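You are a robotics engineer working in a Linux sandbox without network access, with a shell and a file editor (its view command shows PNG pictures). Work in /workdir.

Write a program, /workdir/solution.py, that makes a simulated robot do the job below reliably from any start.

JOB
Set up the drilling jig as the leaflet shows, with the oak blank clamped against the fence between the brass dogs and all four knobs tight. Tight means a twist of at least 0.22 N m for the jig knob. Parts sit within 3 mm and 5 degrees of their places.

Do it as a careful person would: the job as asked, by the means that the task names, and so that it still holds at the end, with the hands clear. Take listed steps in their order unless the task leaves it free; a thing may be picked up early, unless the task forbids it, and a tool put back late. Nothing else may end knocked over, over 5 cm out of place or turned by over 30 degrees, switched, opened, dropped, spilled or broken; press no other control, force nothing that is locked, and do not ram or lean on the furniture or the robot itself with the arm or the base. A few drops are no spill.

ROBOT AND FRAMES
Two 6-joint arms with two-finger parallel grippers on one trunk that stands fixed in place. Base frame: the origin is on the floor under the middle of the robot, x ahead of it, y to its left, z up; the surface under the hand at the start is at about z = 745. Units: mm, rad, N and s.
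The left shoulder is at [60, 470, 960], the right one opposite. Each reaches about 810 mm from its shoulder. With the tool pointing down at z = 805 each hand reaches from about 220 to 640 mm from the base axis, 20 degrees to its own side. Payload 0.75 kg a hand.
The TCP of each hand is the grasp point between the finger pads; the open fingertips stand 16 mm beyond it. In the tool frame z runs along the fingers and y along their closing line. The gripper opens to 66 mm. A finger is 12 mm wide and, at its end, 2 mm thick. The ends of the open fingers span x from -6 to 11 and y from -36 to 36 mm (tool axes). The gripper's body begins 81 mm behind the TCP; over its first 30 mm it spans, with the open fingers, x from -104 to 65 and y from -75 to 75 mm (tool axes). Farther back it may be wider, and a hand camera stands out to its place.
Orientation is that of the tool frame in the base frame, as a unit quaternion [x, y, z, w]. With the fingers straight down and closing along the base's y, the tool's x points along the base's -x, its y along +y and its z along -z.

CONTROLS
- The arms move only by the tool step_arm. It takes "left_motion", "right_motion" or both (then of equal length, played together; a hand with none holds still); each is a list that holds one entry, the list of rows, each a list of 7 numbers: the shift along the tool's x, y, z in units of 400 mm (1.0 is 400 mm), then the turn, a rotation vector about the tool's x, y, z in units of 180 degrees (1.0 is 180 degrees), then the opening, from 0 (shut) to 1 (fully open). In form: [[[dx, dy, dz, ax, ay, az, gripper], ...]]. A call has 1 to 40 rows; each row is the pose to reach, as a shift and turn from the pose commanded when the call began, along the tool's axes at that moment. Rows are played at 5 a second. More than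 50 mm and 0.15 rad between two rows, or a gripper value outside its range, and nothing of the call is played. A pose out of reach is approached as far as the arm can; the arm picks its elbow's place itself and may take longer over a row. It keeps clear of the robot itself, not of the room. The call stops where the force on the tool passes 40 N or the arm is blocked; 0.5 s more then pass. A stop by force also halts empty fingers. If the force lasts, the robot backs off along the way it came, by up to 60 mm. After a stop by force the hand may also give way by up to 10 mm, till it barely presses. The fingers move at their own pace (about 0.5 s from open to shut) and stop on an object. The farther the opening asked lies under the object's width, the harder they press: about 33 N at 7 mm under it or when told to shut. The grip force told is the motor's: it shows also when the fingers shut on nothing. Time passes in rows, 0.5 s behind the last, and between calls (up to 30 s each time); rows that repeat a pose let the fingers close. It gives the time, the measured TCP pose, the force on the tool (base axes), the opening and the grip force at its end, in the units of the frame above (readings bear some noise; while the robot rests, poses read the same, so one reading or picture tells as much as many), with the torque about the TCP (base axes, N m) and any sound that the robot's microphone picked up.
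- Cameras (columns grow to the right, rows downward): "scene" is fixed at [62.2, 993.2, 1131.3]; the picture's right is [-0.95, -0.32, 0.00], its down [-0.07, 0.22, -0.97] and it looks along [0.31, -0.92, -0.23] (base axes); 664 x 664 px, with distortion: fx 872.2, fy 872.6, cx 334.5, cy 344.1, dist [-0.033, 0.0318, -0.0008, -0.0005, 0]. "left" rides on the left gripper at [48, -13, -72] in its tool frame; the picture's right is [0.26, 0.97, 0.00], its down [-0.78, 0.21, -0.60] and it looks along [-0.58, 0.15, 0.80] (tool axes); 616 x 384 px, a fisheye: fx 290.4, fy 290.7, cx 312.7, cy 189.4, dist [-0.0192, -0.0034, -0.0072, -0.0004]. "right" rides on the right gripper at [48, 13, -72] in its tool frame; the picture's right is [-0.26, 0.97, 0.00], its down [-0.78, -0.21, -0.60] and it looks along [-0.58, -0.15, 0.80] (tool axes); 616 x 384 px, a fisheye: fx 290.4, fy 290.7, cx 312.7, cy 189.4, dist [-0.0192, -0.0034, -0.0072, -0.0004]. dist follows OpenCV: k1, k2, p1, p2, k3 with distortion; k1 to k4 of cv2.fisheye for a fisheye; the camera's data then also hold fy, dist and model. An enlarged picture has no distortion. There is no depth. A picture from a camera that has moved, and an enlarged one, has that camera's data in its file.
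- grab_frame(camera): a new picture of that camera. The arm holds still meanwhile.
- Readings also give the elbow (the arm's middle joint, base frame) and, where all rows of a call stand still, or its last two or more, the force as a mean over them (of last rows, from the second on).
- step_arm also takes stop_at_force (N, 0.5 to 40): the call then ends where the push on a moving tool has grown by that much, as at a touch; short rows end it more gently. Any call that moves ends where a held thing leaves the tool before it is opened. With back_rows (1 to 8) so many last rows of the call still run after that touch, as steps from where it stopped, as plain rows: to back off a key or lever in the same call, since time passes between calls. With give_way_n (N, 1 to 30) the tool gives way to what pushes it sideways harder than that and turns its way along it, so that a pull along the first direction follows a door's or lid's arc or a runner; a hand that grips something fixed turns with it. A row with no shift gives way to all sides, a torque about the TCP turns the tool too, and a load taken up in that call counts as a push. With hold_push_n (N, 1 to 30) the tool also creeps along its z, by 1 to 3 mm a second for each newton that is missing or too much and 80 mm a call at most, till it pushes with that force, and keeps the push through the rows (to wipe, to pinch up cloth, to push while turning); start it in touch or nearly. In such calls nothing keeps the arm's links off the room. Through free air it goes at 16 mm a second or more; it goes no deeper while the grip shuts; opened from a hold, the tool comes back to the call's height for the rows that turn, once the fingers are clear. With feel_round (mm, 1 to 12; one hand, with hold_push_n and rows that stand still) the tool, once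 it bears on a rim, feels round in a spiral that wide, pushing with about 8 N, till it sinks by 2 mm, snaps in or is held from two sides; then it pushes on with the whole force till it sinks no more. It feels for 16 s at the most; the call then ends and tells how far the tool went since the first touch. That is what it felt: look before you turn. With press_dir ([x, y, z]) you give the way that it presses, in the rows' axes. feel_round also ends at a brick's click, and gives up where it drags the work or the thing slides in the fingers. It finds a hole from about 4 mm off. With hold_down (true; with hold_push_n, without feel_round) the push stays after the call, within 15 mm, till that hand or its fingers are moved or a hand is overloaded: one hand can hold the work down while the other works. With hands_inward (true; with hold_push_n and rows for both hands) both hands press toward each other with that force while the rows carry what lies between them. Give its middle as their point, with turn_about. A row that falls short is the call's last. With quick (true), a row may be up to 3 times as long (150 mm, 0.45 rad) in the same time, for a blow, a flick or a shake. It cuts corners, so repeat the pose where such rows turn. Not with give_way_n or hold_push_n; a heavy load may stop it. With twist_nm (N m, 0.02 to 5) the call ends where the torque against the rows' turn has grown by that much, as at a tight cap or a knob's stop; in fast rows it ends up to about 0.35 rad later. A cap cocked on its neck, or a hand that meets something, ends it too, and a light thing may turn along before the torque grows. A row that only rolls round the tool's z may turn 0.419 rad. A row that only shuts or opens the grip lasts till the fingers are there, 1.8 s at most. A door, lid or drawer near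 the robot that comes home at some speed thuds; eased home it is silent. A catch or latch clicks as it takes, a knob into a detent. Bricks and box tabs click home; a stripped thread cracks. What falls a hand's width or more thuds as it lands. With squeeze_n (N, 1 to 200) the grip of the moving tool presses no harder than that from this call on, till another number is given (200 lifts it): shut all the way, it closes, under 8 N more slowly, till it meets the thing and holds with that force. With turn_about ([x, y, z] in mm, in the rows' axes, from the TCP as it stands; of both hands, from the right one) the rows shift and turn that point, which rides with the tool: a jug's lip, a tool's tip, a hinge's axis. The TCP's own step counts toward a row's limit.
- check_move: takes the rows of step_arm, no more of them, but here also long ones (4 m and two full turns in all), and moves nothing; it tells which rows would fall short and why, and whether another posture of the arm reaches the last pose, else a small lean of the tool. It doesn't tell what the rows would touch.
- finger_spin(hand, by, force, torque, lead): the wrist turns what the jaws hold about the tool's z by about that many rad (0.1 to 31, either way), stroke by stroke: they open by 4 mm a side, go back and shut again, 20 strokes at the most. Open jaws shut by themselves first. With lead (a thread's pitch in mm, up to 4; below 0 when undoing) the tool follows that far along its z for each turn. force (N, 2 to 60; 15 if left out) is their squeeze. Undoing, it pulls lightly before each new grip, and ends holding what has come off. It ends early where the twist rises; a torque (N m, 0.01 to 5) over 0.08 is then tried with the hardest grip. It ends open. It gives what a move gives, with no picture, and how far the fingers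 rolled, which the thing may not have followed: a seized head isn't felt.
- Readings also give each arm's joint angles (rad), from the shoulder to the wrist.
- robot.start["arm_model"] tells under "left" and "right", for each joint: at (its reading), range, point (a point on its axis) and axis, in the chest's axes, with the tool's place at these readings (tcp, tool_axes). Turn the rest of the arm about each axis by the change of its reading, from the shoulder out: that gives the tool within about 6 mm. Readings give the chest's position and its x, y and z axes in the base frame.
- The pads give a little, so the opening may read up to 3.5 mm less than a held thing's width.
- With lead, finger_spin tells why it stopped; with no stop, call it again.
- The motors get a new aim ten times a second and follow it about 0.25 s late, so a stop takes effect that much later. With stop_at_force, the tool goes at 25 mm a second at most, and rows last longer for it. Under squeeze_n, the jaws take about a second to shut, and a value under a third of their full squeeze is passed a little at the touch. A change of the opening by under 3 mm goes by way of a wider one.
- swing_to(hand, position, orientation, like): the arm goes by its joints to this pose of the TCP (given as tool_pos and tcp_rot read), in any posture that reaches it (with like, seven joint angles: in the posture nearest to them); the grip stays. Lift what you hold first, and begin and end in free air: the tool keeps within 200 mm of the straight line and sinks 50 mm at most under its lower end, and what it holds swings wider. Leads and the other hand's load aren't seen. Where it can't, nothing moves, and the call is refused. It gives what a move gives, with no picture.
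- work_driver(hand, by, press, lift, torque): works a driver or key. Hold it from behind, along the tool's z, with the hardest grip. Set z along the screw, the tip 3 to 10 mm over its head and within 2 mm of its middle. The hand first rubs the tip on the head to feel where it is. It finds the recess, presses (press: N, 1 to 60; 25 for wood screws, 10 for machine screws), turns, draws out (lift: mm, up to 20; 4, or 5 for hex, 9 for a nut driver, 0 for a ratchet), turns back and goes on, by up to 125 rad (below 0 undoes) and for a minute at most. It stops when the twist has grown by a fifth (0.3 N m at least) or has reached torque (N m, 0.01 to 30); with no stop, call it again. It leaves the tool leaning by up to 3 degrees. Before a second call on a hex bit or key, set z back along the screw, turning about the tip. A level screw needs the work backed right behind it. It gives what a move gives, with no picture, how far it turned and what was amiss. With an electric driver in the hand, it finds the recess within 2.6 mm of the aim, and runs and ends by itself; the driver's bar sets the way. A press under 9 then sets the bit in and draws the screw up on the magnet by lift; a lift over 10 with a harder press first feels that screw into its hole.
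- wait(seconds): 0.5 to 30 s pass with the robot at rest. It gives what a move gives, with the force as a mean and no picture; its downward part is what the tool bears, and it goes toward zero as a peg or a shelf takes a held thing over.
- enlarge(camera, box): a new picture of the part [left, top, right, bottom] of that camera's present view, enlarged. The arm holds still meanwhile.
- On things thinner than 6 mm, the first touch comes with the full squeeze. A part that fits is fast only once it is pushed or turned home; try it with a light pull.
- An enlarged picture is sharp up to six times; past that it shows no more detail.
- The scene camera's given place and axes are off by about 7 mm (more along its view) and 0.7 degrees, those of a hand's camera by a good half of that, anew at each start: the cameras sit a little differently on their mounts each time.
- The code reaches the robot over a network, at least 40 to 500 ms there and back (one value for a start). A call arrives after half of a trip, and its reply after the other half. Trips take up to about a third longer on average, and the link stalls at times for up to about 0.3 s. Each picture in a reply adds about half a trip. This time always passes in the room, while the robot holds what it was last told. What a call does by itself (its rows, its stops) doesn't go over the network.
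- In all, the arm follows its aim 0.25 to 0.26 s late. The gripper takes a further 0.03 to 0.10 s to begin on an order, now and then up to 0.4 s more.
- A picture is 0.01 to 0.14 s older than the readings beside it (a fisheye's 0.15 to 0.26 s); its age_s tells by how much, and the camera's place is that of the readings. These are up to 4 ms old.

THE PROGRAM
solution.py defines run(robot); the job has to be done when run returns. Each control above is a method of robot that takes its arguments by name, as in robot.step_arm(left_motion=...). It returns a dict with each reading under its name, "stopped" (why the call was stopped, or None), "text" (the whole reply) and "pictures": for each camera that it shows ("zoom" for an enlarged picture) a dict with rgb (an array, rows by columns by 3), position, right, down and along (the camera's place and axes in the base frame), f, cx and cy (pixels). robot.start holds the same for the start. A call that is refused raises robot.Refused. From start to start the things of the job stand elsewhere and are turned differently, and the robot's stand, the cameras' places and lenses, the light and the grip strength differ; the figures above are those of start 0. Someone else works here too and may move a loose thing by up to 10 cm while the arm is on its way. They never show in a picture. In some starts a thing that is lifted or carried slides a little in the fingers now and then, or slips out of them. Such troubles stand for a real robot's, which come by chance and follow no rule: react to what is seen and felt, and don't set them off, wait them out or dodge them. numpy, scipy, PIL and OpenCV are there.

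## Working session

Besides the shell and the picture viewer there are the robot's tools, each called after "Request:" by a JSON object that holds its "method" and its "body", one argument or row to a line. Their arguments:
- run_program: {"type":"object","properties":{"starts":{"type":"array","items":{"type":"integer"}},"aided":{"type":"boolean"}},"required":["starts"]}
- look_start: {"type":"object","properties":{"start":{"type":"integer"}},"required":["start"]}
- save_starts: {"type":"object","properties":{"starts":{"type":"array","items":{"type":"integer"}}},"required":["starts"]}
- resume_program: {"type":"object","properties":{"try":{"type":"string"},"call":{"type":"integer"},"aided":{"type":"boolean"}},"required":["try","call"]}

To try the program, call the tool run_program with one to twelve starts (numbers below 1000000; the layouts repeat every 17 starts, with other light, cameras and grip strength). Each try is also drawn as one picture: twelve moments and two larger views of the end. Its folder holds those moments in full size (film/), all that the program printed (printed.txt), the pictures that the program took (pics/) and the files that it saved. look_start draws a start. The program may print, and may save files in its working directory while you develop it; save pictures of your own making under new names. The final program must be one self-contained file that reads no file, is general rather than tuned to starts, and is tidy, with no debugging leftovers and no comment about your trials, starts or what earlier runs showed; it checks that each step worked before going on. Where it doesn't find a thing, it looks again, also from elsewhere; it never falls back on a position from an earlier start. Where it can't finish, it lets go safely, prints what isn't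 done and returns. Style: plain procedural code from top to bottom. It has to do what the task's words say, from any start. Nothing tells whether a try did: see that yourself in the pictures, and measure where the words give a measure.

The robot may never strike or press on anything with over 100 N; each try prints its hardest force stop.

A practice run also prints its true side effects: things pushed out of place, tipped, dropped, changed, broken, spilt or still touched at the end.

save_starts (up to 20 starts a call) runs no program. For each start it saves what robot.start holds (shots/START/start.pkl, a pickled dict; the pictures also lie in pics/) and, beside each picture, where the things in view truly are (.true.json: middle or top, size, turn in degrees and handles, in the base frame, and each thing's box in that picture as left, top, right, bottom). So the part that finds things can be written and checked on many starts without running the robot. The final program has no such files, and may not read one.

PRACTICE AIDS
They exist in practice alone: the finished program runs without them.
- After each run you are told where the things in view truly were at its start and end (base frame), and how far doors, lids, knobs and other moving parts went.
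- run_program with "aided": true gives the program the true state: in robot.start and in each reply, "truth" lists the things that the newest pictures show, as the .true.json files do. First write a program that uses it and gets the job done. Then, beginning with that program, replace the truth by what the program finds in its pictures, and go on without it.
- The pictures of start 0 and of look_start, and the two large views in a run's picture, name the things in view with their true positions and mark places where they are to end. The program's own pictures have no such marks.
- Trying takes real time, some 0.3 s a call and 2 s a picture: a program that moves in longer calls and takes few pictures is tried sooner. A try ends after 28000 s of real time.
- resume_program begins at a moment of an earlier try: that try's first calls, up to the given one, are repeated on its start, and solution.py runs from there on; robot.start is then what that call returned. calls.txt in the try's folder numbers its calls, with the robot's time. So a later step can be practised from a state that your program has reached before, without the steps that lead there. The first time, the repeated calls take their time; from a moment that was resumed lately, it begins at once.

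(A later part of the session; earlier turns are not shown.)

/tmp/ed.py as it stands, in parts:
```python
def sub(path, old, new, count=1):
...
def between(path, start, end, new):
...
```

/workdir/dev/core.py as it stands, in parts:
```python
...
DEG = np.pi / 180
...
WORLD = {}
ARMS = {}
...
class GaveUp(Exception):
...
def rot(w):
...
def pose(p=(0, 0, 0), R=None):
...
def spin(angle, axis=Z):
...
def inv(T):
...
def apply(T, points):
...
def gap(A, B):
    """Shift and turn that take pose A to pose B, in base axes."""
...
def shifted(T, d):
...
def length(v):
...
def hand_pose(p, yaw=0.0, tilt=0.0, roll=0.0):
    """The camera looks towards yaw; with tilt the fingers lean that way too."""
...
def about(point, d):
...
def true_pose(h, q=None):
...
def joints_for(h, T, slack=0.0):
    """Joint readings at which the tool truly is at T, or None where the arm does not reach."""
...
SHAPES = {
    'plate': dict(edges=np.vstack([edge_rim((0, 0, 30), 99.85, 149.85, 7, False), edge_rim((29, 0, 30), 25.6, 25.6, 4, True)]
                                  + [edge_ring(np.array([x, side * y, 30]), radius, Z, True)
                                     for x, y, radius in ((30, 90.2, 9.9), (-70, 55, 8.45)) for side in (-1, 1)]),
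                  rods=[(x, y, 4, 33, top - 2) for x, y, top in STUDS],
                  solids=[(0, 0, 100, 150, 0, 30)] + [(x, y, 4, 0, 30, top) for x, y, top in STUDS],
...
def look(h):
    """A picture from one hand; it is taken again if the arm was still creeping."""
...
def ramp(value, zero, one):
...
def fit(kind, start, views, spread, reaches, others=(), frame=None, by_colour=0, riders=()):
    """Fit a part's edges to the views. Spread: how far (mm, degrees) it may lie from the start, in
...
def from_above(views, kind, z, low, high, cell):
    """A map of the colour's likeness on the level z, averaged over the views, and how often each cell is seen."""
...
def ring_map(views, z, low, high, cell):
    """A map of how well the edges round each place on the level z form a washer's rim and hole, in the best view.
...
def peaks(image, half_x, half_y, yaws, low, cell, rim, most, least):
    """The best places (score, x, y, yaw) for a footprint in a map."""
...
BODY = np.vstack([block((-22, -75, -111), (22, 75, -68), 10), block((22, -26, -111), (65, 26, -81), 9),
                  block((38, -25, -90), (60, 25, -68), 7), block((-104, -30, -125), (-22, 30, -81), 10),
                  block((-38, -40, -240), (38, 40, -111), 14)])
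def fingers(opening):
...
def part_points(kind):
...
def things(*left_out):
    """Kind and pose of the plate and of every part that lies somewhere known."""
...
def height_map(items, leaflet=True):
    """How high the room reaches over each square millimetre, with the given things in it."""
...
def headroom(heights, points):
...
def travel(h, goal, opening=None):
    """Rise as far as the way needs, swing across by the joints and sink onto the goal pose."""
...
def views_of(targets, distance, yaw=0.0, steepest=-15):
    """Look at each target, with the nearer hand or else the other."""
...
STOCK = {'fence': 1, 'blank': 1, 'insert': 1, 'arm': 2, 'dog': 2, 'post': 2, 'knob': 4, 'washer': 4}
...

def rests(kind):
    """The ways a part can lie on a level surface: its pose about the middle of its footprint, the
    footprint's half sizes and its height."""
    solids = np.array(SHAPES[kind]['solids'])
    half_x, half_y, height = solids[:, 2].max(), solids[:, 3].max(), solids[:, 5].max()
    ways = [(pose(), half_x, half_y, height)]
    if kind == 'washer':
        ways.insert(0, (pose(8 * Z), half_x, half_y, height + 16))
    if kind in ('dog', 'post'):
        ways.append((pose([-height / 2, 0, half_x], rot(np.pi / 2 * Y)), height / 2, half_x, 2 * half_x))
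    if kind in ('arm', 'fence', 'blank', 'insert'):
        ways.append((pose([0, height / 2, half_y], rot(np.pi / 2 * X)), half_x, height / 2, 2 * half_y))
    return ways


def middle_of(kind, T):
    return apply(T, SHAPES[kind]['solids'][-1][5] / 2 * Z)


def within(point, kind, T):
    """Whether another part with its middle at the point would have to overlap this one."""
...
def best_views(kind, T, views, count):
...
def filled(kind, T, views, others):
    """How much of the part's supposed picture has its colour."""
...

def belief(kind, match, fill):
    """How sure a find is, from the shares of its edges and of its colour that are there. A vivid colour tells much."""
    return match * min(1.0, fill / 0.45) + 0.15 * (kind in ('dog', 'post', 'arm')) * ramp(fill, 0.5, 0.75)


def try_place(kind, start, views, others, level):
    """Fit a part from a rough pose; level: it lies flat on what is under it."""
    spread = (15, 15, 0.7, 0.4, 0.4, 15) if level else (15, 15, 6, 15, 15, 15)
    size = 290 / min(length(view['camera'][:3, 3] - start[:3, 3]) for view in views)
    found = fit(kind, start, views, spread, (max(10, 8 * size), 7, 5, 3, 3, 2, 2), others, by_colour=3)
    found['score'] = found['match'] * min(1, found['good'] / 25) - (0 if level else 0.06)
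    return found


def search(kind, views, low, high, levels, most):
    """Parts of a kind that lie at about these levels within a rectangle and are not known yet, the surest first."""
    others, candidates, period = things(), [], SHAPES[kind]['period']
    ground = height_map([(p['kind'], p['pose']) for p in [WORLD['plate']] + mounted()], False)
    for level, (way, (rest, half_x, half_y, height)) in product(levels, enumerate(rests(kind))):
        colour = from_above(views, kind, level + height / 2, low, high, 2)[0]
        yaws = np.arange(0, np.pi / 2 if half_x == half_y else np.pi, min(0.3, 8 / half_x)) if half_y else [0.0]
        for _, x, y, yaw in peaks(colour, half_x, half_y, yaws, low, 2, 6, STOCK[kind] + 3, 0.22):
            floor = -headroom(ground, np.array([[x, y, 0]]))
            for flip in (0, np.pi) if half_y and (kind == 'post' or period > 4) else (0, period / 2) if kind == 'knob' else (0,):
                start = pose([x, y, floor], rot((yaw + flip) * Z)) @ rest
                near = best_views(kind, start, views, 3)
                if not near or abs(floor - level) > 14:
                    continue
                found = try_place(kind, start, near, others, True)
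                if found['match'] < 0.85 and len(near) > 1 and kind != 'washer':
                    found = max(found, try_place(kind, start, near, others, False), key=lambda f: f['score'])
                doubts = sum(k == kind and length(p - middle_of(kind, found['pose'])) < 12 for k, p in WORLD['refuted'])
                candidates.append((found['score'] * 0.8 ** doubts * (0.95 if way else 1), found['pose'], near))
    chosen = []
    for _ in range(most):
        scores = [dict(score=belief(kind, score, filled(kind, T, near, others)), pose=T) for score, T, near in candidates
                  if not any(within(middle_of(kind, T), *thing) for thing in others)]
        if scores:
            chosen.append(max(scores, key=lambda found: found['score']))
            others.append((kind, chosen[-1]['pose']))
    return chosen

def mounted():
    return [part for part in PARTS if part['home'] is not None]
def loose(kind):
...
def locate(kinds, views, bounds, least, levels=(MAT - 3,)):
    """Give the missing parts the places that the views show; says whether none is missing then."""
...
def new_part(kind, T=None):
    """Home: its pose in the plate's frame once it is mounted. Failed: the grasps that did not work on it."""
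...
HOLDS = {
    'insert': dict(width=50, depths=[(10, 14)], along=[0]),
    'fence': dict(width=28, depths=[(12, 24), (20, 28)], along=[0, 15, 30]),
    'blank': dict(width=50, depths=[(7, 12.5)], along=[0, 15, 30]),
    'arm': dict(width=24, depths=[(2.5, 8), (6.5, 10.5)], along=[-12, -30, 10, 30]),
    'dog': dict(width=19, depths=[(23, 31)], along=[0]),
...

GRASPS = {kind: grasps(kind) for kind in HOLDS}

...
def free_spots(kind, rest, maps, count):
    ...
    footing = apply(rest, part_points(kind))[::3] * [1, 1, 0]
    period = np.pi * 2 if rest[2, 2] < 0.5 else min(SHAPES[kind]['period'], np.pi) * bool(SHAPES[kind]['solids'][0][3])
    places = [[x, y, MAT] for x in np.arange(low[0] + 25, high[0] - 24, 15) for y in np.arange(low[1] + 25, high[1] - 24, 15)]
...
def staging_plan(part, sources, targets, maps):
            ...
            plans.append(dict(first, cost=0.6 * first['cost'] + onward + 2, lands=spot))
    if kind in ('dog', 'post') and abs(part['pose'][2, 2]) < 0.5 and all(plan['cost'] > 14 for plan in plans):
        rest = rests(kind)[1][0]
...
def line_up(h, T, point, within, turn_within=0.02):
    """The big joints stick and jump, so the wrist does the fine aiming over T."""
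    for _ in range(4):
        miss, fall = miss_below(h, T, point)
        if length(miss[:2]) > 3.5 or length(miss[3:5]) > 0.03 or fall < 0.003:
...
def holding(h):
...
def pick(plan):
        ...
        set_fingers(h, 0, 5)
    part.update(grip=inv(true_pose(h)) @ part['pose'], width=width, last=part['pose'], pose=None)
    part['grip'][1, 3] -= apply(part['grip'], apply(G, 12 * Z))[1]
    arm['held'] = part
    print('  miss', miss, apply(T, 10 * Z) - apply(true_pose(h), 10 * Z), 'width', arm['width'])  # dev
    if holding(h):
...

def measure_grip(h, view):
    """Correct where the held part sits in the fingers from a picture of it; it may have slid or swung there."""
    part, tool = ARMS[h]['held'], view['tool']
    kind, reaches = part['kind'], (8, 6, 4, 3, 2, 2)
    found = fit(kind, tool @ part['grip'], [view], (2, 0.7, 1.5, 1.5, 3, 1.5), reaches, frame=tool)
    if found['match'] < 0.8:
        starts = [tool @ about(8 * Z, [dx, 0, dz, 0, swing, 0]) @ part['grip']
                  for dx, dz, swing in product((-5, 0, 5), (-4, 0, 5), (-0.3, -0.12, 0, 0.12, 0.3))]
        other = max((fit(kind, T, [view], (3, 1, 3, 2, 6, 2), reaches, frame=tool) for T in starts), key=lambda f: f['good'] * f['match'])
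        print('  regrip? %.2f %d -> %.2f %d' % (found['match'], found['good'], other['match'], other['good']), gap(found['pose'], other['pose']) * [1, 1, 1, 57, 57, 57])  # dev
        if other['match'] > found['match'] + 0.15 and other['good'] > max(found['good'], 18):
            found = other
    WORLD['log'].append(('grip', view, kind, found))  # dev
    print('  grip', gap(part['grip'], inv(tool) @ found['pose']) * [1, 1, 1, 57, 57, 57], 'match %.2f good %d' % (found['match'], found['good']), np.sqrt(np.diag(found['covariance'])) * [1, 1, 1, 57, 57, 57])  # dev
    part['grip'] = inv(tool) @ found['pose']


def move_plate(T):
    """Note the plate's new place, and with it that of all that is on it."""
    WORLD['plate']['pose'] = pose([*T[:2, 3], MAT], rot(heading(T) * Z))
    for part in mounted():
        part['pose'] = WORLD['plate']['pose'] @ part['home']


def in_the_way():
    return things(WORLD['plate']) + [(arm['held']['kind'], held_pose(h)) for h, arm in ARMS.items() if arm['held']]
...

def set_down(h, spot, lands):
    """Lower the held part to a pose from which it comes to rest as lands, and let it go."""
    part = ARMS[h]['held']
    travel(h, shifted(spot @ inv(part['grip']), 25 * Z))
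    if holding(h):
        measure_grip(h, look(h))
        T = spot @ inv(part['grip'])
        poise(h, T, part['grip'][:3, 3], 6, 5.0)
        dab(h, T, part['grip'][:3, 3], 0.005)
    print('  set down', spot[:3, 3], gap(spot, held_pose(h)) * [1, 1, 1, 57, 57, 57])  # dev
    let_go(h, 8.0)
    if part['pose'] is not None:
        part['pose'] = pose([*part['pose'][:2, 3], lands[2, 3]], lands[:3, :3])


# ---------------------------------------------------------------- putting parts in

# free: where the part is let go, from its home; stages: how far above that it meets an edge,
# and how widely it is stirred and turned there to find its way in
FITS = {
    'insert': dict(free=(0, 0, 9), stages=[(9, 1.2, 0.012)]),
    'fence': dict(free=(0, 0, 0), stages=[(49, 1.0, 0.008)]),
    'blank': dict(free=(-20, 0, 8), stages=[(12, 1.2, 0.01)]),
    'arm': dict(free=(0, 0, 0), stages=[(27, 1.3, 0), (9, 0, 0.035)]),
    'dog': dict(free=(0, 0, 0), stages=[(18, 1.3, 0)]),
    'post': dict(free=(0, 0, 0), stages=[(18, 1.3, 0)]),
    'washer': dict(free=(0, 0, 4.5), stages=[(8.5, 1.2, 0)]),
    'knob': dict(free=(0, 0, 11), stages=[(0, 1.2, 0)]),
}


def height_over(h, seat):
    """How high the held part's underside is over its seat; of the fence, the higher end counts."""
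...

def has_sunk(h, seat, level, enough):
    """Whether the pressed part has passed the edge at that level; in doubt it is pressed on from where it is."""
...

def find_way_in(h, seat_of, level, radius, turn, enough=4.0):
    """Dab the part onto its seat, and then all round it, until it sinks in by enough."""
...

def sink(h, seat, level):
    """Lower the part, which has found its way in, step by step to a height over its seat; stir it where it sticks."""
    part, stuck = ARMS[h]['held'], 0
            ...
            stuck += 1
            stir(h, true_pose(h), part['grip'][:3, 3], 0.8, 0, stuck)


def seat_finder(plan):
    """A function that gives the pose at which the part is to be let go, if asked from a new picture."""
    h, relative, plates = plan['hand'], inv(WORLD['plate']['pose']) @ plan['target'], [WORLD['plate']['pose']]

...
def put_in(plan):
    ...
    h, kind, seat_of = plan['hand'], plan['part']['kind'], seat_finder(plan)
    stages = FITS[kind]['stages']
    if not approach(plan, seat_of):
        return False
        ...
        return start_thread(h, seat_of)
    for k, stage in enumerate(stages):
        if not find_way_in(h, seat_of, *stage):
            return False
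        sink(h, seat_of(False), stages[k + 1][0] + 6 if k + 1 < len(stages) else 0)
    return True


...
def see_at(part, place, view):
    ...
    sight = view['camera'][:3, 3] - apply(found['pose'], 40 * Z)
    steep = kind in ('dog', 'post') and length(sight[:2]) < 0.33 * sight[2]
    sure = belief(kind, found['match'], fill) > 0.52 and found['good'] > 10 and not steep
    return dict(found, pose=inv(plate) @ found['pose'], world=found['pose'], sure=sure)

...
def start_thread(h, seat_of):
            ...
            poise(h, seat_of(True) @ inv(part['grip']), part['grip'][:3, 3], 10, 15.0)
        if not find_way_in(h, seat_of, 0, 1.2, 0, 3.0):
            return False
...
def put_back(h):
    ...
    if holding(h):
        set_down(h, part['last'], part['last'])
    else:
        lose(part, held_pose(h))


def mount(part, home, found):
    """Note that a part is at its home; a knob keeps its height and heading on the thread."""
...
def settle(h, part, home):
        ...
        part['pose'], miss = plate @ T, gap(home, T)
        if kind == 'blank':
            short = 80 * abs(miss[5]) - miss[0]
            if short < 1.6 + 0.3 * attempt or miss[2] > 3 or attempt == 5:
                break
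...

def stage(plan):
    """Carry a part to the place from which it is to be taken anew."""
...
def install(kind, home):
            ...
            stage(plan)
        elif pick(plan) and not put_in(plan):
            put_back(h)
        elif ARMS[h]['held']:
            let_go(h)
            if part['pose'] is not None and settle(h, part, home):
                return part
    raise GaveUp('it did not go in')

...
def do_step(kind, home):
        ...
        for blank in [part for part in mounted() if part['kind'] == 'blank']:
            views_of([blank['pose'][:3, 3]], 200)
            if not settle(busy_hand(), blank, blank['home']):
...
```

View /workdir/v/a.png

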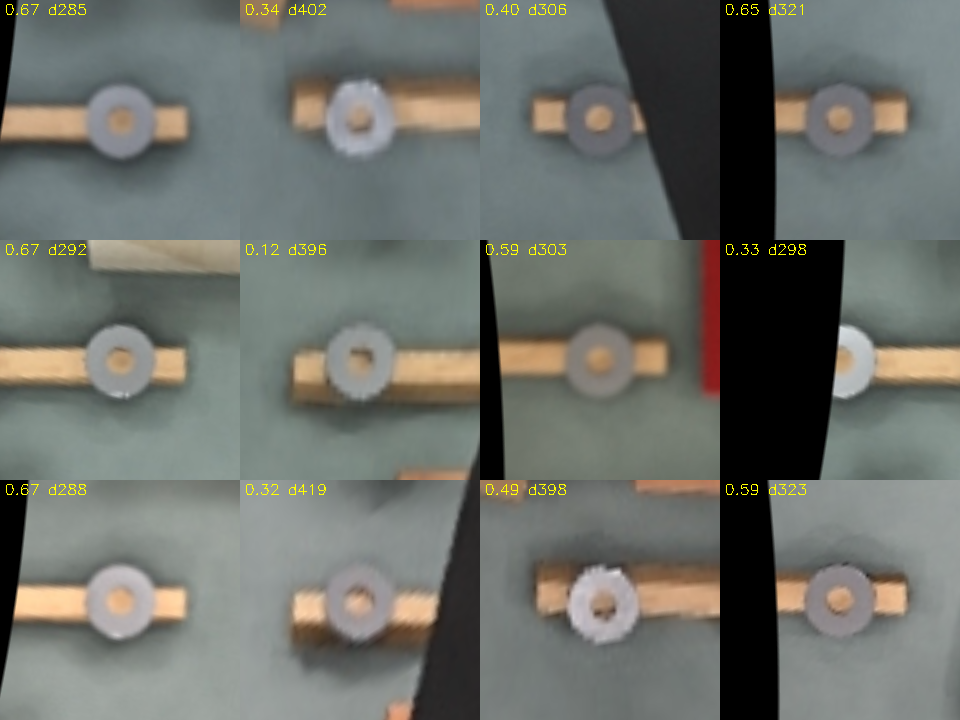

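```bash
cd /workdir; cat > dev/ed2.py <<'EOF'
from ed import *
p='/workdir/src/p4.py'
between(p,'def rests(kind):','def middle_of(','''def rests(kind):
    """The ways a part can lie on a level surface: its pose about the middle of its footprint, the
    footprint's half sizes (the second is 0 where it is round) and its height."""
    solids = np.array(SHAPES[kind]['solids'])
    ways = [(pose(), solids[:, 2].max(), solids[:, 3].max(), solids[:, 5].max())]
    if kind == 'washer':
        return [(pose(8 * Z), 12, 0, 18)] + ways
    for turn in {'dog': [90 * Y], 'post': [90 * Y], 'knob': [90 * Y, 50 * Y, 180 * Y]}.get(kind, [90 * X]):
        points = SHAPES[kind]['edges'][:, :3] @ rot(turn * DEG).T
        low, high = points.min(0), points.max(0)
        half = (high - low) / 2
        ways.append((pose(half[2] * Z - (low + high) / 2, rot(turn * DEG)), half[0], half[1] * (kind != 'knob'), 2 * half[2]))
    return ways


''')
between(p,'def belief(','def mounted(','''def belief(kind, match, fill):
    """How sure a find is, from the shares of its edges and of its colour that are there.
    A vivid colour tells much; bare steel may show none."""
    sure = match * min(1.0, fill / 0.45) + 0.15 * (kind in ('dog', 'post', 'arm')) * ramp(fill, 0.5, 0.75)
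    return max(sure, (match - 0.12) * (kind == 'washer'))


def try_place(kind, start, views, others):
    """Fit a part from a rough pose: lying level, or else leaning on something."""
    size = 290 / min(length(view['camera'][:3, 3] - start[:3, 3]) for view in views)
    level, leaning, half = (15, 15, 0.7, 0.4, 0.4, 15), (15, 15, 6, 15, 15, 15), np.ptp(part_points(kind), axis=0) / 2
    tips = [about(start[:3, 3], np.r_[0, 0, min(0.45, 12 / half[1 - k]) * half[1 - k], sign * min(0.45, 12 / half[1 - k]) * start[:3, k]]) @ start
            for k in (0, 1) for sign in (-1, 1)]
    best = dict(score=-1.0)
    for T, spread, enough in [(start, level, 1.0), (start, leaning, 0.85)] + [(T, leaning, 0.7) for T in tips if start[2, 2] > 0.9]:
        for by_colour in (3, 0) if kind == 'washer' else (3,):
            if best['score'] < enough and (len(views) > 1 or spread is level):
                found = fit(kind, T, views, spread, (max(10, 8 * size), 7, 5, 3, 3, 2, 2)[1 - by_colour // 3:], others, by_colour=by_colour)
                found['score'] = found['match'] * min(1, found['good'] / 25) - 0.06 * (spread is leaning)
                best = max(best, found, key=lambda f: f['score'])
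    return best


def likely_places(kind, views, z, half_x, half_y, low, high):
    """Places and headings on the level z where the colours suit a footprint, or the edges a washer."""
    yaws = np.arange(0, np.pi / 2 if half_x == half_y else np.pi, min(0.3, 8 / half_x)) if half_y else [0.0]
    found = peaks(from_above(views, kind, z, low, high, 2)[0], half_x, half_y, yaws, low, 2, 6, STOCK[kind] + 3, 0.22)
    if kind == 'washer':
        found += peaks(ring_map(views, z, low, high, 1.25), 1, 0, yaws, low, 1.25, 6, 14, 0.33)
    return [place[1:] for place in found]


def look_alikes(kind, rest):
    """The turns of a resting part that its footprint does not tell apart."""
    if kind == 'knob':
        return np.arange(2 if abs(rest[2, 2]) > 0.9 else 12) * np.pi / 6
    return (0, np.pi) if kind == 'arm' or (kind == 'post' and rest[2, 2] < 0.5) else (0,)


def search(kind, views, low, high, levels, most):
    """Parts of a kind that lie at about these levels within a rectangle and are not known yet, the surest first."""
    others, candidates = things(), []
    ground = height_map([(p['kind'], p['pose']) for p in [WORLD['plate']] + mounted()], False)
    for level, (way, (rest, half_x, half_y, height)) in product(levels, enumerate(rests(kind))):
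        for x, y, yaw in likely_places(kind, views, level + height / 2, half_x, half_y, low, high):
            floor = -headroom(ground, np.array([[x, y, 0]]))
            middle = np.array([x, y, floor + height / 2])
            taken = others + [(kind, T) for score, T, _ in candidates if score > 0.85]
            if abs(floor - level) > 14 or any(within(middle, *thing) for thing in taken):
                continue
            for turn in look_alikes(kind, rest):
                start = pose([x, y, floor], rot((yaw + turn) * Z)) @ rest
                near = best_views(kind, start, views, 3)
                if near:
                    found = try_place(kind, start, near, others)
                    doubts = sum(k == kind and length(p - middle_of(kind, found['pose'])) < 12 for k, p in WORLD['refuted'])
                    candidates.append((found['score'] * 0.8 ** doubts * (0.95 if way else 1), found['pose'], near))
    chosen = []
    for _ in range(most):
        scores = [dict(score=belief(kind, score, filled(kind, T, near, others)), pose=T) for score, T, near in candidates
                  if not any(within(middle_of(kind, T), *thing) for thing in others)]
        if scores:
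            chosen.append(max(scores, key=lambda found: found['score']))
            others.append((kind, chosen[-1]['pose']))
    return chosen


''')

p='/workdir/src/p5.py'
between(p,"    if kind in ('dog', 'post'):\n        options +=","GRASPS = {",'''    return options + [dict(cost=cost, pose=G, width=width, exact=False) for cost, G, width in rough_grasps(kind)]


def rough_grasps(kind):
    """Cost, pose and width of the holds that only serve to set a part down anew: where it lies on its side,
    leans on something or is hard to reach."""
    _, _, half_x, half_y, _, top = SHAPES[kind]['solids'][-1]
    if kind in ('dog', 'post'):
        return [(2.0, hand_pose([0, 0, 22], 0, tilt * DEG) @ pose([-2.6, 0, -11]), HOLDS[kind]['width'])
                for tilt in (-110, -90, -70, 70, 90, 110)]
    if kind == 'knob':
        return [(2.5, hand_pose([0, 0, 17], 0, tilt * DEG) @ pose([-2.6, 0, -9]), 41) for tilt in range(-150, 151, 15)]
    options, aside = [], min(0.6 * half_x, 30)
    for roll, along, yaw, tilt in product(np.array([-90, -35, -15, -7, 0, 7, 15, 35, 90]) * DEG, (0, -aside, aside),
                                          (0, np.pi)[:1 + (kind == 'arm')], (0, 0.35, -0.35)):
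        held = min(top, 16) if abs(roll) < 0.5 else top
        width = 2 * half_y * np.cos(roll) + held * abs(np.sin(roll))
        depth = 3 - half_y / 2 if abs(roll) > 1 else 3 + abs(roll) * 3
        G = pose([along, 0, top - held / 2], rot(roll * X)) @ hand_pose([0, 0, 0], yaw, tilt) @ pose([-2.6, 0, depth - 16])
        if abs(roll) < 0.5:
            G = shifted(G, (top - (held - 2 if roll else 6) - apply(G, fingers(width + 4))[:, 2].min()) * Z)
        options.append((3.0 + abs(along) / 30 + abs(tilt), G, width))
    return options * bool(half_y)


''')
sub(p,"if kind in ('dog', 'post') and abs(part['pose'][2, 2]) < 0.5 and all(","if kind in ('dog', 'post', 'knob') and part['pose'][2, 2] < 0.5 and all(")
sub(p,"period = np.pi * 2 if rest[2, 2] < 0.5","period = 2 * np.pi if rest[2, 2] < 0.5")

p='/workdir/src/p6.py'
sub(p,'''    for _ in range(4):
        miss, fall''','''    for _ in range(6):
        miss, fall''')
sub(p,'''    part.update(grip=inv(true_pose(h)) @ part['pose'], width=width, last=part['pose'], pose=None)
    part['grip'][1, 3] -= apply(part['grip'], apply(G, 12 * Z))[1]
    arm['held'] = part
''','''    grip = inv(true_pose(h)) @ part['pose']
    grip[1, 3] -= apply(grip, apply(G, 12 * Z))[1]
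    width = width if plan['grasp']['exact'] else float(np.clip(arm['width'] + 1, width - 5, width + 3))
    part.update(grip=grip, settled=grip, width=width, last=part['pose'], pose=None)
    arm['held'] = part
''')
between(p,'def measure_grip(','def move_plate(','''def measure_grip(h, view):
    """Correct where the held part sits in the fingers from a picture of it: near where it settled there,
    unless the picture clearly shows that it has slid or swung."""
    part, tool, others = ARMS[h]['held'], view['tool'], things()
    kind, reaches = part['kind'], (8, 6, 4, 3, 2, 2)
    spread = (2, 0.7, 0.6, 1.2, 1.2, 1.5) if kind in ('dog', 'post') else (2, 0.7, 1.5, 1.5, 3, 1.5)
    found = fit(kind, tool @ part['settled'], [view], spread, reaches, others, tool)
    if found['match'] < 0.8:
        starts = [tool @ about(8 * Z, [dx, 0, dz, 0, swing, 0]) @ part['settled']
                  for dx, dz, swing in product((-5, 0, 5), (-4, 0, 5), (-0.3, -0.12, 0, 0.12, 0.3))]
        other = max((fit(kind, T, [view], (3, 1, 3, 2, 6, 2), reaches, others, tool) for T in starts), key=lambda f: f['good'] * f['match'])
        print('  regrip? %.2f %d -> %.2f %d' % (found['match'], found['good'], other['match'], other['good']), gap(found['pose'], other['pose']) * [1, 1, 1, 57, 57, 57])  # dev
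        if other['match'] > max(found['match'] + 0.15, 0.65) and other['good'] > max(1.15 * found['good'], 18):
            found, part['settled'] = other, inv(tool) @ other['pose']
    WORLD['log'].append(('grip', view, kind, found))  # dev
    print('  grip', gap(part['grip'], inv(tool) @ found['pose']) * [1, 1, 1, 57, 57, 57], 'match %.2f good %d' % (found['match'], found['good']))  # dev
    part['grip'] = inv(tool) @ found['pose']


def fits_there(h, T):
    """Whether the arm reaches T with the gripper's body clear."""
    return joints_for(h, T) is not None and headroom(height_map(things()), apply(T, BODY)) > 2


''')
between(p,'def set_down(','# ---------------------------------------------------------------- putting','''def set_down(h, spot, lands):
    """Lower the held part to a pose from which it comes to rest as lands, and let it go.
    If it has swung too far in the fingers for that, it is let go as it hangs."""
    part = ARMS[h]['held']
    planned = spot @ GRASPS[part['kind']][part['failed'][-1][1]]['pose']
    travel(h, shifted(planned, 30 * Z))
    if holding(h):
        measure_grip(h, look(h))
        T, points = spot @ inv(part['grip']), part_points(part['kind'])
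        if not fits_there(h, T):
            T = shifted(planned, (apply(spot, points)[:, 2].min() - apply(planned @ part['grip'], points)[:, 2].min()) * Z)
        poise(h, T, part['grip'][:3, 3], 6, 5.0)
        dab(h, T, part['grip'][:3, 3], 0.005)
    print('  set down', spot[:3, 3], gap(spot, held_pose(h)) * [1, 1, 1, 57, 57, 57])  # dev
    let_go(h, 8.0)
    if part['pose'] is not None:
        part['pose'] = pose([*part['pose'][:2, 3], lands[2, 3]], lands[:3, :3])


def shed(h):
    """The part has tipped over between the fingers: let it fall from low over a free spot, leaning so that it lands flat."""
    part = ARMS[h]['held']
    kind, key, maps = part['kind'], part['failed'][-1], clearance_maps(things())
    holds = [hold for spot in free_spots(kind, pose(), maps, 30) for hold in holds_at(kind, shifted(spot, 14 * Z), maps, [key]).values()]
    if holds:
        spot = min(holds, key=lambda hold: hold[0])[1]
        travel(h, spot @ spin(0.4, X) @ GRASPS[kind][key[1]]['pose'])
    let_go(h, 8.0)


''')
between(p,'def height_over(','def has_sunk(','''def end_heights(h, seat):
    """How high the ends of the held part's underside are over its seat."""
    _, _, half_x, half_y, _, _ = SHAPES[ARMS[h]['held']['kind']]['solids'][0]
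    return apply(held_pose(h), np.outer([-0.8, 0.8], X) * half_x * bool(half_y))[:, 2] - seat[2, 3]


def height_over(h, seat):
    return end_heights(h, seat).max()


''')
between(p,'def find_way_in(','def sink(','''def find_way_in(h, seat_of, level, radius, turn, down_to=None):
    """Dab the part onto its seat, and then all round it, until it sinks past the edge at that level and on down to a height."""
    part, seat, enough = ARMS[h]['held'], seat_of(False), 3.0 if down_to is None else 4.0
    for attempt in range(12):
        if attempt:
            shoulder(h, -0.015, 3.0)
        if attempt % 2 == 1 and holding(h):
            seat = seat_of(True)
        wide, phase = np.sqrt(max(attempt - 1, 0)) * 0.6, 2.4 * attempt
        aim = seat @ pose(wide * radius * rot(phase * Z) @ X, rot(wide * turn * np.sin(1.7 * phase) * Z))
        T, foot = shifted(aim @ inv(part['grip']), level * Z), part['grip'][:3, 3]
        if not holding(h) or not fits_there(h, T):
            return False
        line_up(h, T, foot, 0.5, turn / 2 or 0.03)
        before = miss_below(h, T, foot)[0]  # dev
        r = dab(h, T, foot)
        if height_over(h, seat) > level - 0.3:
            r = dab(h, T, foot, 0.016)
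        print('  dab', attempt, 'aim', gap(seat, aim)[[0, 1, 5]] * [1, 1, 57], 'poised', -before[[0, 1, 3, 4, 5]] * [1, 1, 57, 57, 57], 'landed', (gap(seat, held_pose(h)) - level * np.r_[Z, 0, 0, 0]) * [1, 1, 1, 57, 57, 57], 'F', r[h + '_ft_force'][2])  # dev
        if not has_sunk(h, seat, level, enough):
            r = stir(h, T, foot, radius, turn, phase)
            print('    stirred', (gap(seat, held_pose(h)) - level * np.r_[Z, 0, 0, 0]) * [1, 1, 1, 57, 57, 57], 'F', r[h + '_ft_force'][2])  # dev
            if not has_sunk(h, seat, level, enough):
                continue
        if down_to is None or sink(h, seat, down_to) < max(down_to + 5, level - 9):
            return holding(h)
        print('  not in', end_heights(h, seat))  # dev
        move_to(h, shifted(true_pose(h), (level + 2 - end_heights(h, seat).min()) * Z), 4.0, free=False)
    return False


''')
sub(p,'''    """Lower the part, which has found its way in, step by step to a height over its seat; stir it where it sticks."""''',
'''    """Lower the part step by step to a height over its seat, stirring it where it sticks; returns the height reached.
    A long part may only have tipped in the fingers, with one end caught, which a picture shows."""''')
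sub(p,'''            stir(h, true_pose(h), part['grip'][:3, 3], 0.8, 0, stuck)
''','''            stir(h, true_pose(h), part['grip'][:3, 3], 0.8, 0, stuck)
    if SHAPES[part['kind']]['solids'][0][3] and holding(h):
        measure_grip(h, look(h))
        print('  ends', end_heights(h, seat) - level)  # dev
    return height_over(h, seat)
''')
sub(p,'''    for k, stage in enumerate(stages):
        if not find_way_in(h, seat_of, *stage):
            return False
        sink(h, seat_of(False), stages[k + 1][0] + 6 if k + 1 < len(stages) else 0)
    return True
''','''    return all(find_way_in(h, seat_of, *stage) for stage in FITS[kind]['stages'])
''')
sub(p,"    stages = FITS[kind]['stages']\n    if not approach","    if not approach")
between(p,'# free: where the part','def end_heights(','''# free: where the part is let go, from its home; stages: how far above that it meets an edge, how
# widely it is stirred and turned there to find its way in, and the height to which it then goes down
FITS = {
    'insert': dict(free=(0, 0, 9), stages=[(9, 1.2, 0.012, 0)]),
    'fence': dict(free=(0, 0, 0), stages=[(49, 1.0, 0.008, 0)]),
    'blank': dict(free=(-20, 0, 8), stages=[(12, 1.2, 0.01, 0)]),
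    'arm': dict(free=(0, 0, 0), stages=[(27, 1.3, 0, 15), (9, 0, 0.035, 0)]),
    'dog': dict(free=(0, 0, 0), stages=[(18, 1.3, 0, 0)]),
    'post': dict(free=(0, 0, 0), stages=[(18, 1.3, 0, 0)]),
    'washer': dict(free=(0, 0, 4.5), stages=[(8.5, 1.2, 0, 0)]),
    'knob': dict(free=(0, 0, 11), stages=[(0, 1.2, 0, None)]),
}


''')
sub(p,"def find_way_in(h, seat_of, level, radius, turn, down_to=None):","def find_way_in(h, seat_of, level, radius, turn, down_to):")
sub(p,'''    steep = kind in ('dog', 'post') and length(sight[:2]) < 0.33 * sight[2]
    sure = belief(kind, found['match'], fill) > 0.52 and found['good'] > 10 and not steep
''','''    vague = kind in ('dog', 'post') and (length(sight[:2]) < 0.33 * sight[2] or found['good'] < 16)
    sure = found['match'] * min(1.0, fill / 0.45) > 0.52 and found['good'] > 10 and not vague
''')
p='/workdir/src/p7.py'
sub(p,"if not find_way_in(h, seat_of, 0, 1.2, 0, 3.0):","if not find_way_in(h, seat_of, *FITS['knob']['stages'][0]):")
p='/workdir/src/p8.py'
sub(p,'''        set_down(h, part['last'], part['last'])
    else:
        lose(part, held_pose(h))
''','''        set_down(h, part['last'], part['last'])
    elif ARMS[h]['width'] > 0.8:
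        shed(h)
    else:
        lose(part, held_pose(h))
''')
sub(p,'''        if kind == 'blank':
            short = ''','''        if kind == 'blank':
            miss[0] = min(miss[0], 0.0)
            short = ''')
sub(p,'''        elif pick(plan) and not put_in(plan):
            put_back(h)
        elif ARMS[h]['held']:
            let_go(h)
            if part['pose'] is not None and settle(h, part, home):
                return part
''','''        elif pick(plan) and not put_in(plan) and not slipped_in(plan):
            put_back(h)
        elif ARMS[h]['held']:
            let_go(h)
            part['pose'] = plan['target'] if part['pose'] is None else part['pose']
            if settle(h, part, home):
                return part
''')
sub(p,'''def stage(plan):''','''def slipped_in(plan):
    """Whether the part has left the fingers right over its place, so that it may lie there."""
    h = plan['hand']
    return ARMS[h]['width'] < 0.8 and plan['part']['kind'] != 'knob' and length(gap(held_pose(h), plan['target'])[:2]) < 12


def stage(plan):''')
sub(p,"views_of([blank['pose'][:3, 3]], 200)","views_of([blank['pose'][:3, 3]], 200, 0.0, 15)")
EOF
cd dev; python ed2.py; ../src/build.sh; python -c "
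import core
print({k:len(v) for k,v in core.GRASPS.items()})
import numpy as np
for k in ('dog','post','knob','arm','fence'):
    for r in core.rests(k): print(k,np.round(r[0][:3,3],1),np.round(r[1:],1))
"; cat t39.py; grep -h "^  home" -B0 ../runs/02[134]*/out.txt | wc -l; cat > t43.py <<'EOF'
from dv import *
import collections
R=collections.defaultdict(list)
for run in sorted(glob.glob('/workdir/runs/02[34]_*')):
    for t,v,k,f in views(run.split('/')[-1]):
        if t=='home': R[k].append((f['match'],f['good']))
for k,v in R.items(): print(k,len(v),np.percentile([x[0] for x in v],[5,10,25,50]),np.percentile([x[1] for x in v],[5,10,25,50]))
EOF
python t43.py
```

```text
{'insert': 92, 'fence': 131, 'blank': 112, 'arm': 338, 'dog': 17, 'post': 17, 'washer': 22, 'knob': 32}
dog [0. 0. 0.] [ 9.5  0.  40. ]
dog [-20.    0.    9.1] [19.6  9.1 18.2]
post [0. 0. 0.] [ 8.  0. 45.]
post [-22.    0.    7.9] [21.7  7.9 15.8]
knob [0. 0. 0.] [20.5  0.  23. ]
knob [-11.5  -0.   20.9] [11.5  0.  41.8]
knob [-11.6  -0.    8. ] [18.4  0.  37.9]
knob [-0. -0. 23.] [20.9  0.  23. ]
arm [0. 0. 0.] [60 12 14]
arm [ 0.   7.  11.8] [59.8  7.  23.7]
fence [0. 0. 0.] [150  14  36]
fence [ 0.  18.  13.8] [149.8  18.   27.7]
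from dv import *
import collections
n,W,A,P=pickle.load(open('/workdir/runs/024_start21/state13.pkl','rb')); WORLD.update(W); ARMS.update(A); PARTS[:]=P
part=loose('arm')[0]; print(part['pose'],WORLD['mat']); maps=clearance_maps(things(part)); rows=[]
for k,g in enumerate(GRASPS['arm']):
    T=part['pose']@g['pose']; s=strain('right',T)
    if s<np.inf: rows.append((k,g['exact'],round(g['cost'],1),round(s,1),T[:3,3].round().tolist(),round(T[2,1],2),round(headroom(maps[6],apply(T,BODY)),1),round(headroom(maps[1],apply(T,fingers(g['width']+4))),1),round(apply(T,fingers(g['width']+4))[:,2].min(),1)))
for r in rows: print(r)
1275
inlay 33 [0.64 0.68 0.76 1.  ] [33.6 34.4 39.  51. ]
fence 20 [0.56 0.76 0.94 0.98] [64.2  66.9  70.25 72.  ]
washer 35 [0.42 0.69 0.78 0.86] [16.6 29.  32.  34. ]
knob 298 [0.61 0.65 0.73 0.84] [72.  76.7 82.  89. ]
dog 33 [0.59 0.67 0.77 0.84] [19.2 22.2 25.  28. ]
blank 41 [0.32 0.33 0.77 0.92] [28. 31. 43. 74.]
post 22 [0.6  0.6  0.63 0.68] [26.  26.1 28.  30.5]
arm 16 [0.9  0.91 0.93 0.95] [62.25 63.5  66.5  71.  ]
```

```bash
cd /workdir/dev; cat > t44.py <<'EOF'
from dv import *
import sys,io,contextlib
for run in sys.argv[1:]:
    n,W,A,P=pickle.load(open(f'/workdir/runs/{run}/state0.pkl','rb'))
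    ARMS.clear(); ARMS.update(A); WORLD.update(W); WORLD['refuted']=[]
    V=[unpack(v) for t,v,k,f in views(run) if t=='survey'][18:26]
    PARTS[:]=[new_part(kind) for kind,c in STOCK.items() for _ in range(c)]; t=time.time(); buf=io.StringIO()
    with contextlib.redirect_stdout(buf): ok=locate(STOCK,V,W['mat']+[[-90],[90]],0.6)
    sc=[l.split()[-1] for l in buf.getvalue().split('\n') if l]
    print(run,ok,'%.0fs'%(time.time()-t),' '.join('%s:%s'%(p['kind'][0],'-' if p['pose'] is None else '%.0f'%min(length(middle_of(p['kind'],p['pose'])-middle_of(q['kind'],q['pose'])) for q in P if q['kind']==p['kind'] and q['pose'] is not None)) for p in PARTS),' '.join(s[1:] for s in sc))
EOF
(python t44.py 024_start17 024_start20 024_start21 024_start25 023_start2 021_start9 > /tmp/a1 2>&1 &) ; python t44.py 024_start31 024_start32 023_start13 023_start16 023_start5 023_start1; sleep 8; cat /tmp/a1; python - <<'EOF'
from dv import *
n,W,A,P=pickle.load(open('/workdir/runs/024_start21/state13.pkl','rb')); WORLD.update(W); ARMS.update(A); PARTS[:]=P
part=loose('arm')[0]; t=time.time(); pl=next_plan('arm',STEPS[12][2]); print(time.time()-t, pl and (pl['cost'],pl['key'],'lands' in pl,pl['target'][:3,3],(pl['source']@pl['grasp']['pose'])))
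EOF
grep -h -A3 "^== post" ../runs/02[34]*/out.txt >/dev/null; awk '/^== /{k=$2} /^  home/{if(k=="post"||k=="dog")print k,$(NF-4),$(NF-2),$NF}' ../runs/02[34]*/out.txt | sort -k4 | head -8
```

```text
024_start31 True 29s f:0 b:0 i:0 a:0 a:0 d:0 d:1 p:0 p:0 k:0 k:0 k:0 k:0 w:0 w:0 w:0 w:0 .89 .99 .97 .10 .06 .13 .12 .04 .01 .94 .93 .91 .91 .97 .97 .94 .94
024_start32 True 30s f:0 b:0 i:0 a:0 a:0 d:0 d:0 p:0 p:0 k:0 k:0 k:0 k:0 w:0 w:0 w:0 w:0 .91 .88 .90 .14 .06 .08 .06 .98 .94 .96 .93 .93 .86 .96 .93 .89 .88
023_start13 True 23s f:0 b:0 i:0 a:0 a:0 d:0 d:0 p:0 p:0 k:0 k:0 k:0 k:277 w:0 w:0 w:0 w:0 .89 .97 .90 .12 .08 .10 .03 .02 .00 .95 .88 .82 .68 .00 .96 .95 .86
023_start16 True 23s f:0 b:0 i:0 a:0 a:0 d:0 d:0 p:0 p:0 k:0 k:0 k:0 k:0 w:0 w:0 w:0 w:133 .94 .93 .91 .15 .09 .09 .06 .01 .96 .92 .90 .88 .86 .98 .98 .91 .60
023_start5 True 30s f:0 b:0 i:0 a:0 a:0 d:4 d:0 p:0 p:0 k:0 k:0 k:0 k:0 w:0 w:0 w:0 w:1 .93 .94 .88 .15 .14 .06 .00 .95 .87 .91 .89 .85 .82 .97 .95 .94 .92
023_start1 True 28s f:0 b:0 i:1 a:0 a:0 d:0 d:0 p:0 p:0 k:0 k:0 k:0 k:0 w:0 w:0 w:0 w:0 .91 .82 .82 .11 .10 .10 .06 .00 .00 .90 .87 .87 .76 .95 .91 .89 .82
1.2327711582183838 (np.float64(6.789128231538606), ('right', 236), True, array([ 569.95, -444.97,  756.  ]), array([[   0.11,   -0.99,    0.12,  670.16],
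       [  -0.99,   -0.11,    0.01, -431.74],
       [   0.  ,   -0.12,   -0.99,  764.5 ],
       [   0.  ,    0.  ,    0.  ,    1.  ]]))
dog 0.60 29 0.24
dog 0.92 34 0.51
dog 0.76 29 0.69
post 0.72 31 0.89
dog 0.46 12 0.91
post 0.60 26 0.91
dog 0.85 33 0.95
post 0.74 34 0.95
```

```bash
cd /workdir/dev; cat /tmp/a1; cat > t45.py <<'EOF'
from dv import *
import sys,io,contextlib
ims=[]
for run,kind in (('023_start13','knob'),('023_start16','washer')):
    n,W,A,P=pickle.load(open(f'/workdir/runs/{run}/state0.pkl','rb'))
    ARMS.clear(); ARMS.update(A); WORLD.update(W); WORLD['refuted']=[]
    V=[unpack(v) for t,v,k,f in views(run) if t=='survey'][18:26]
    PARTS[:]=[p for p in P if p['kind'] not in (kind,'strip')]
    F=search(kind,V,*(W['mat']+[[-90],[90]]),(MAT-3,),6)
    for f in F[3:]:
        print(kind,f['score'],f['pose'][:3,3],f['pose'][2,2],[p['pose'][:2,3] for p in P if p['kind']==kind])
    f=F[3]
    for v in (best_views(kind,f['pose'],V,3)*3)[:3]: ims.append(crop(v,[(kind,f['pose'])],f['pose'][:3,3],45,3))
sheet(ims,3)
EOF
python t45.py
```

```text
024_start17 True 34s f:0 b:0 i:0 a:0 a:0 d:0 d:0 p:0 p:0 k:0 k:0 k:0 k:0 w:0 w:0 w:0 w:0 .91 .88 .94 .14 .99 .09 .07 .00 .00 .94 .94 .92 .91 .98 .97 .96 .91
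024_start20 True 27s f:0 b:0 i:0 a:0 a:0 d:0 d:0 p:0 p:0 k:0 k:0 k:0 k:0 w:0 w:0 w:0 w:0 .98 .99 .87 .06 .99 .08 .02 .99 .85 .95 .93 .90 .85 .97 .93 .89 .87
024_start21 True 33s f:0 b:0 i:0 a:0 a:0 d:0 d:0 p:0 p:0 k:0 k:0 k:0 k:0 w:0 w:0 w:0 w:0 .86 .93 .92 .94 .90 .10 .06 .98 .88 .92 .89 .82 .82 .93 .92 .91 .89
024_start25 True 27s f:0 b:0 i:0 a:0 a:0 d:0 d:0 p:0 p:0 k:0 k:0 k:0 k:0 w:0 w:0 w:0 w:0 .89 .88 .89 .13 .06 .07 .03 .98 .97 .96 .92 .89 .76 .91 .91 .90 .86
023_start2 True 27s f:0 b:0 i:0 a:0 a:0 d:1 d:0 p:0 p:0 k:0 k:0 k:0 k:0 w:0 w:0 w:0 w:0 .89 .98 .90 .11 .07 .04 .00 .02 .99 .90 .88 .88 .78 .91 .90 .89 .89
021_start9 True 24s f:0 b:0 i:0 a:0 a:0 d:0 d:0 p:0 p:0 k:0 k:0 k:0 k:0 w:0 w:0 w:310 w:316 .92 .98 .93 .13 .13 .12 .08 .99 .90 .95 .94 .93 .87 .98 .93 .89 .80
knob 0.6794341085271317 [ 153.38 -118.83  764.01] -0.13603711990691275 [array([336.15, 281.8 ]), array([316.16, 209.95]), array([ 315.85, -350.83]), array([ 335.78, -422.69])]
knob 0.6149675164903913 [ 335.78 -422.69  756.12] 0.9999999743264618 [array([336.15, 281.8 ]), array([316.16, 209.95]), array([ 315.85, -350.83]), array([ 335.78, -422.69])]
knob 0.14995443983072484 [ 181.83 -143.47  753.07] 0.6428144139848061 [array([336.15, 281.8 ]), array([316.16, 209.95]), array([ 315.85, -350.83]), array([ 335.78, -422.69])]
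washer 0.6007142857142858 [214.27 129.17 759.08] 0.9245765179943892 [array([402.32, 139.67]), array([ 404.88, -280.  ]), array([346.56, 139.52]), array([ 348.87, -280.25])]
washer 0.4811688311688311 [215.96 164.41 745.13] 0.9999999376739389 [array([402.32, 139.67]), array([ 404.88, -280.  ]), array([346.56, 139.52]), array([ 348.87, -280.25])]
washer 0.38294117647058823 [597.67 201.12 756.05] 0.9999999961424487 [array([402.32, 139.67]), array([ 404.88, -280.  ]), array([346.56, 139.52]), array([ 348.87, -280.25])]
```

View /workdir/v/a.png

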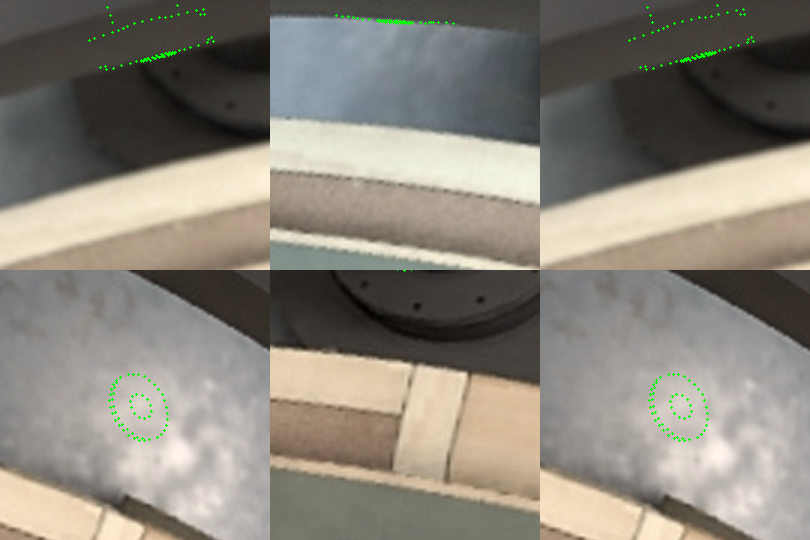

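```bash
cd /workdir/dev; python - <<'EOF'
from dv import *
for st in range(17):
    L=truth(st); pl=[x for x in L if 'plate' in x['name']][0]['centre']
    P=np.array([t['centre'] for t in L if t['name'] in KIND]); o=[(t['name'],np.round(t['centre']).tolist(),t.get('size')) for t in L if t['name'] not in KIND and 'plate' not in t['name'] and 'strip' not in t['name']]
    print(st,np.round(pl[:2]),'x rel',(P[:,0]-pl[0]).min().round(),(P[:,0]-pl[0]).max().round(),'y rel',(P[:,1]-pl[1]).min().round(),(P[:,1]-pl[1]).max().round(),'abs x',P[:,0].min().round(), o if st<1 else '')
n,W,A,P=pickle.load(open('/workdir/runs/021_start9/state0.pkl','rb')); print([p['pose'] is not None and p['pose'][:3,3] for p in P if p['kind']=='washer'])
ims=[]
for run in ('023_start13','023_start16','024_start17'):
    n,W,A,P=pickle.load(open(f'/workdir/runs/{run}/state0.pkl','rb')); ARMS.clear(); ARMS.update(A)
    V=[unpack(v) for t,v,k,f in views(run) if t=='survey']
    xs,ys=np.meshgrid(np.arange(100,1000,2.5),np.arange(-950,750,2.5)); pts=np.stack([xs,ys,0*xs+745],-1); best=np.zeros(xs.shape); im=np.zeros(xs.shape+(3,),np.uint8)
    for v in V:
        uv=project(v,pts); s=v['camera'][:3,3]-pts; w=sample(v['open'],uv)*s[...,2]/np.linalg.norm(s,axis=2); m=w>best; im[m]=sample(v['rgb'],uv)[m]; best=np.maximum(best,w)
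    for x in range(200,1000,100): im[:12,int((x-100)/2.5)]=(255,0,0)
    ims.append(im); print(run,W['mat'].ravel())
sheet(ims,3)
EOF
```

```text
0 [ 470. -170.] x rel -168.0 65.0 y rel -420.0 363.0 abs x 302.0 []
1 [ 520. -220.] x rel -168.0 86.0 y rel -289.0 388.0 abs x 352.0 
2 [ 470. -120.] x rel -168.0 105.0 y rel -280.0 423.0 abs x 302.0 
3 [ 470. -170.] x rel -244.0 166.0 y rel -423.0 338.0 abs x 226.0 
4 [520. -70.] x rel -233.0 140.0 y rel -424.0 334.0 abs x 287.0 
5 [470. -70.] x rel -171.0 115.0 y rel -341.0 398.0 abs x 299.0 
6 [ 520. -170.] x rel -168.0 82.0 y rel -419.0 370.0 abs x 352.0 
7 [ 470. -170.] x rel -168.0 75.0 y rel -417.0 338.0 abs x 302.0 
8 [ 520. -220.] x rel -215.0 110.0 y rel -418.0 290.0 abs x 305.0 
9 [ 470. -170.] x rel -193.0 65.0 y rel -378.0 290.0 abs x 277.0 
10 [ 520. -170.] x rel -211.0 65.0 y rel -368.0 274.0 abs x 309.0 
11 [ 520. -320.] x rel -211.0 108.0 y rel -399.0 363.0 abs x 309.0 
12 [ 470. -170.] x rel -229.0 65.0 y rel -280.0 356.0 abs x 241.0 
13 [453. -41.] x rel -186.0 101.0 y rel -309.0 349.0 abs x 267.0 
14 [ 520. -220.] x rel -234.0 81.0 y rel -428.0 280.0 abs x 286.0 
15 [ 520. -120.] x rel -244.0 118.0 y rel -357.0 363.0 abs x 276.0 
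16 [520. -70.] x rel -213.0 65.0 y rel -287.0 333.0 abs x 307.0 
[array([ 363.39, -380.32,  764.16]), array([361.21,  40.09, 764.18]), array([ 307.31, -380.35,  764.05]), array([305.28,  39.69, 763.93])]
023_start13 [ 250.63 -470.97  590.63  329.03]
023_start16 [ 297.2  -468.33  637.2   331.67]
024_start17 [ 257.06 -567.07  597.06  232.93]
```

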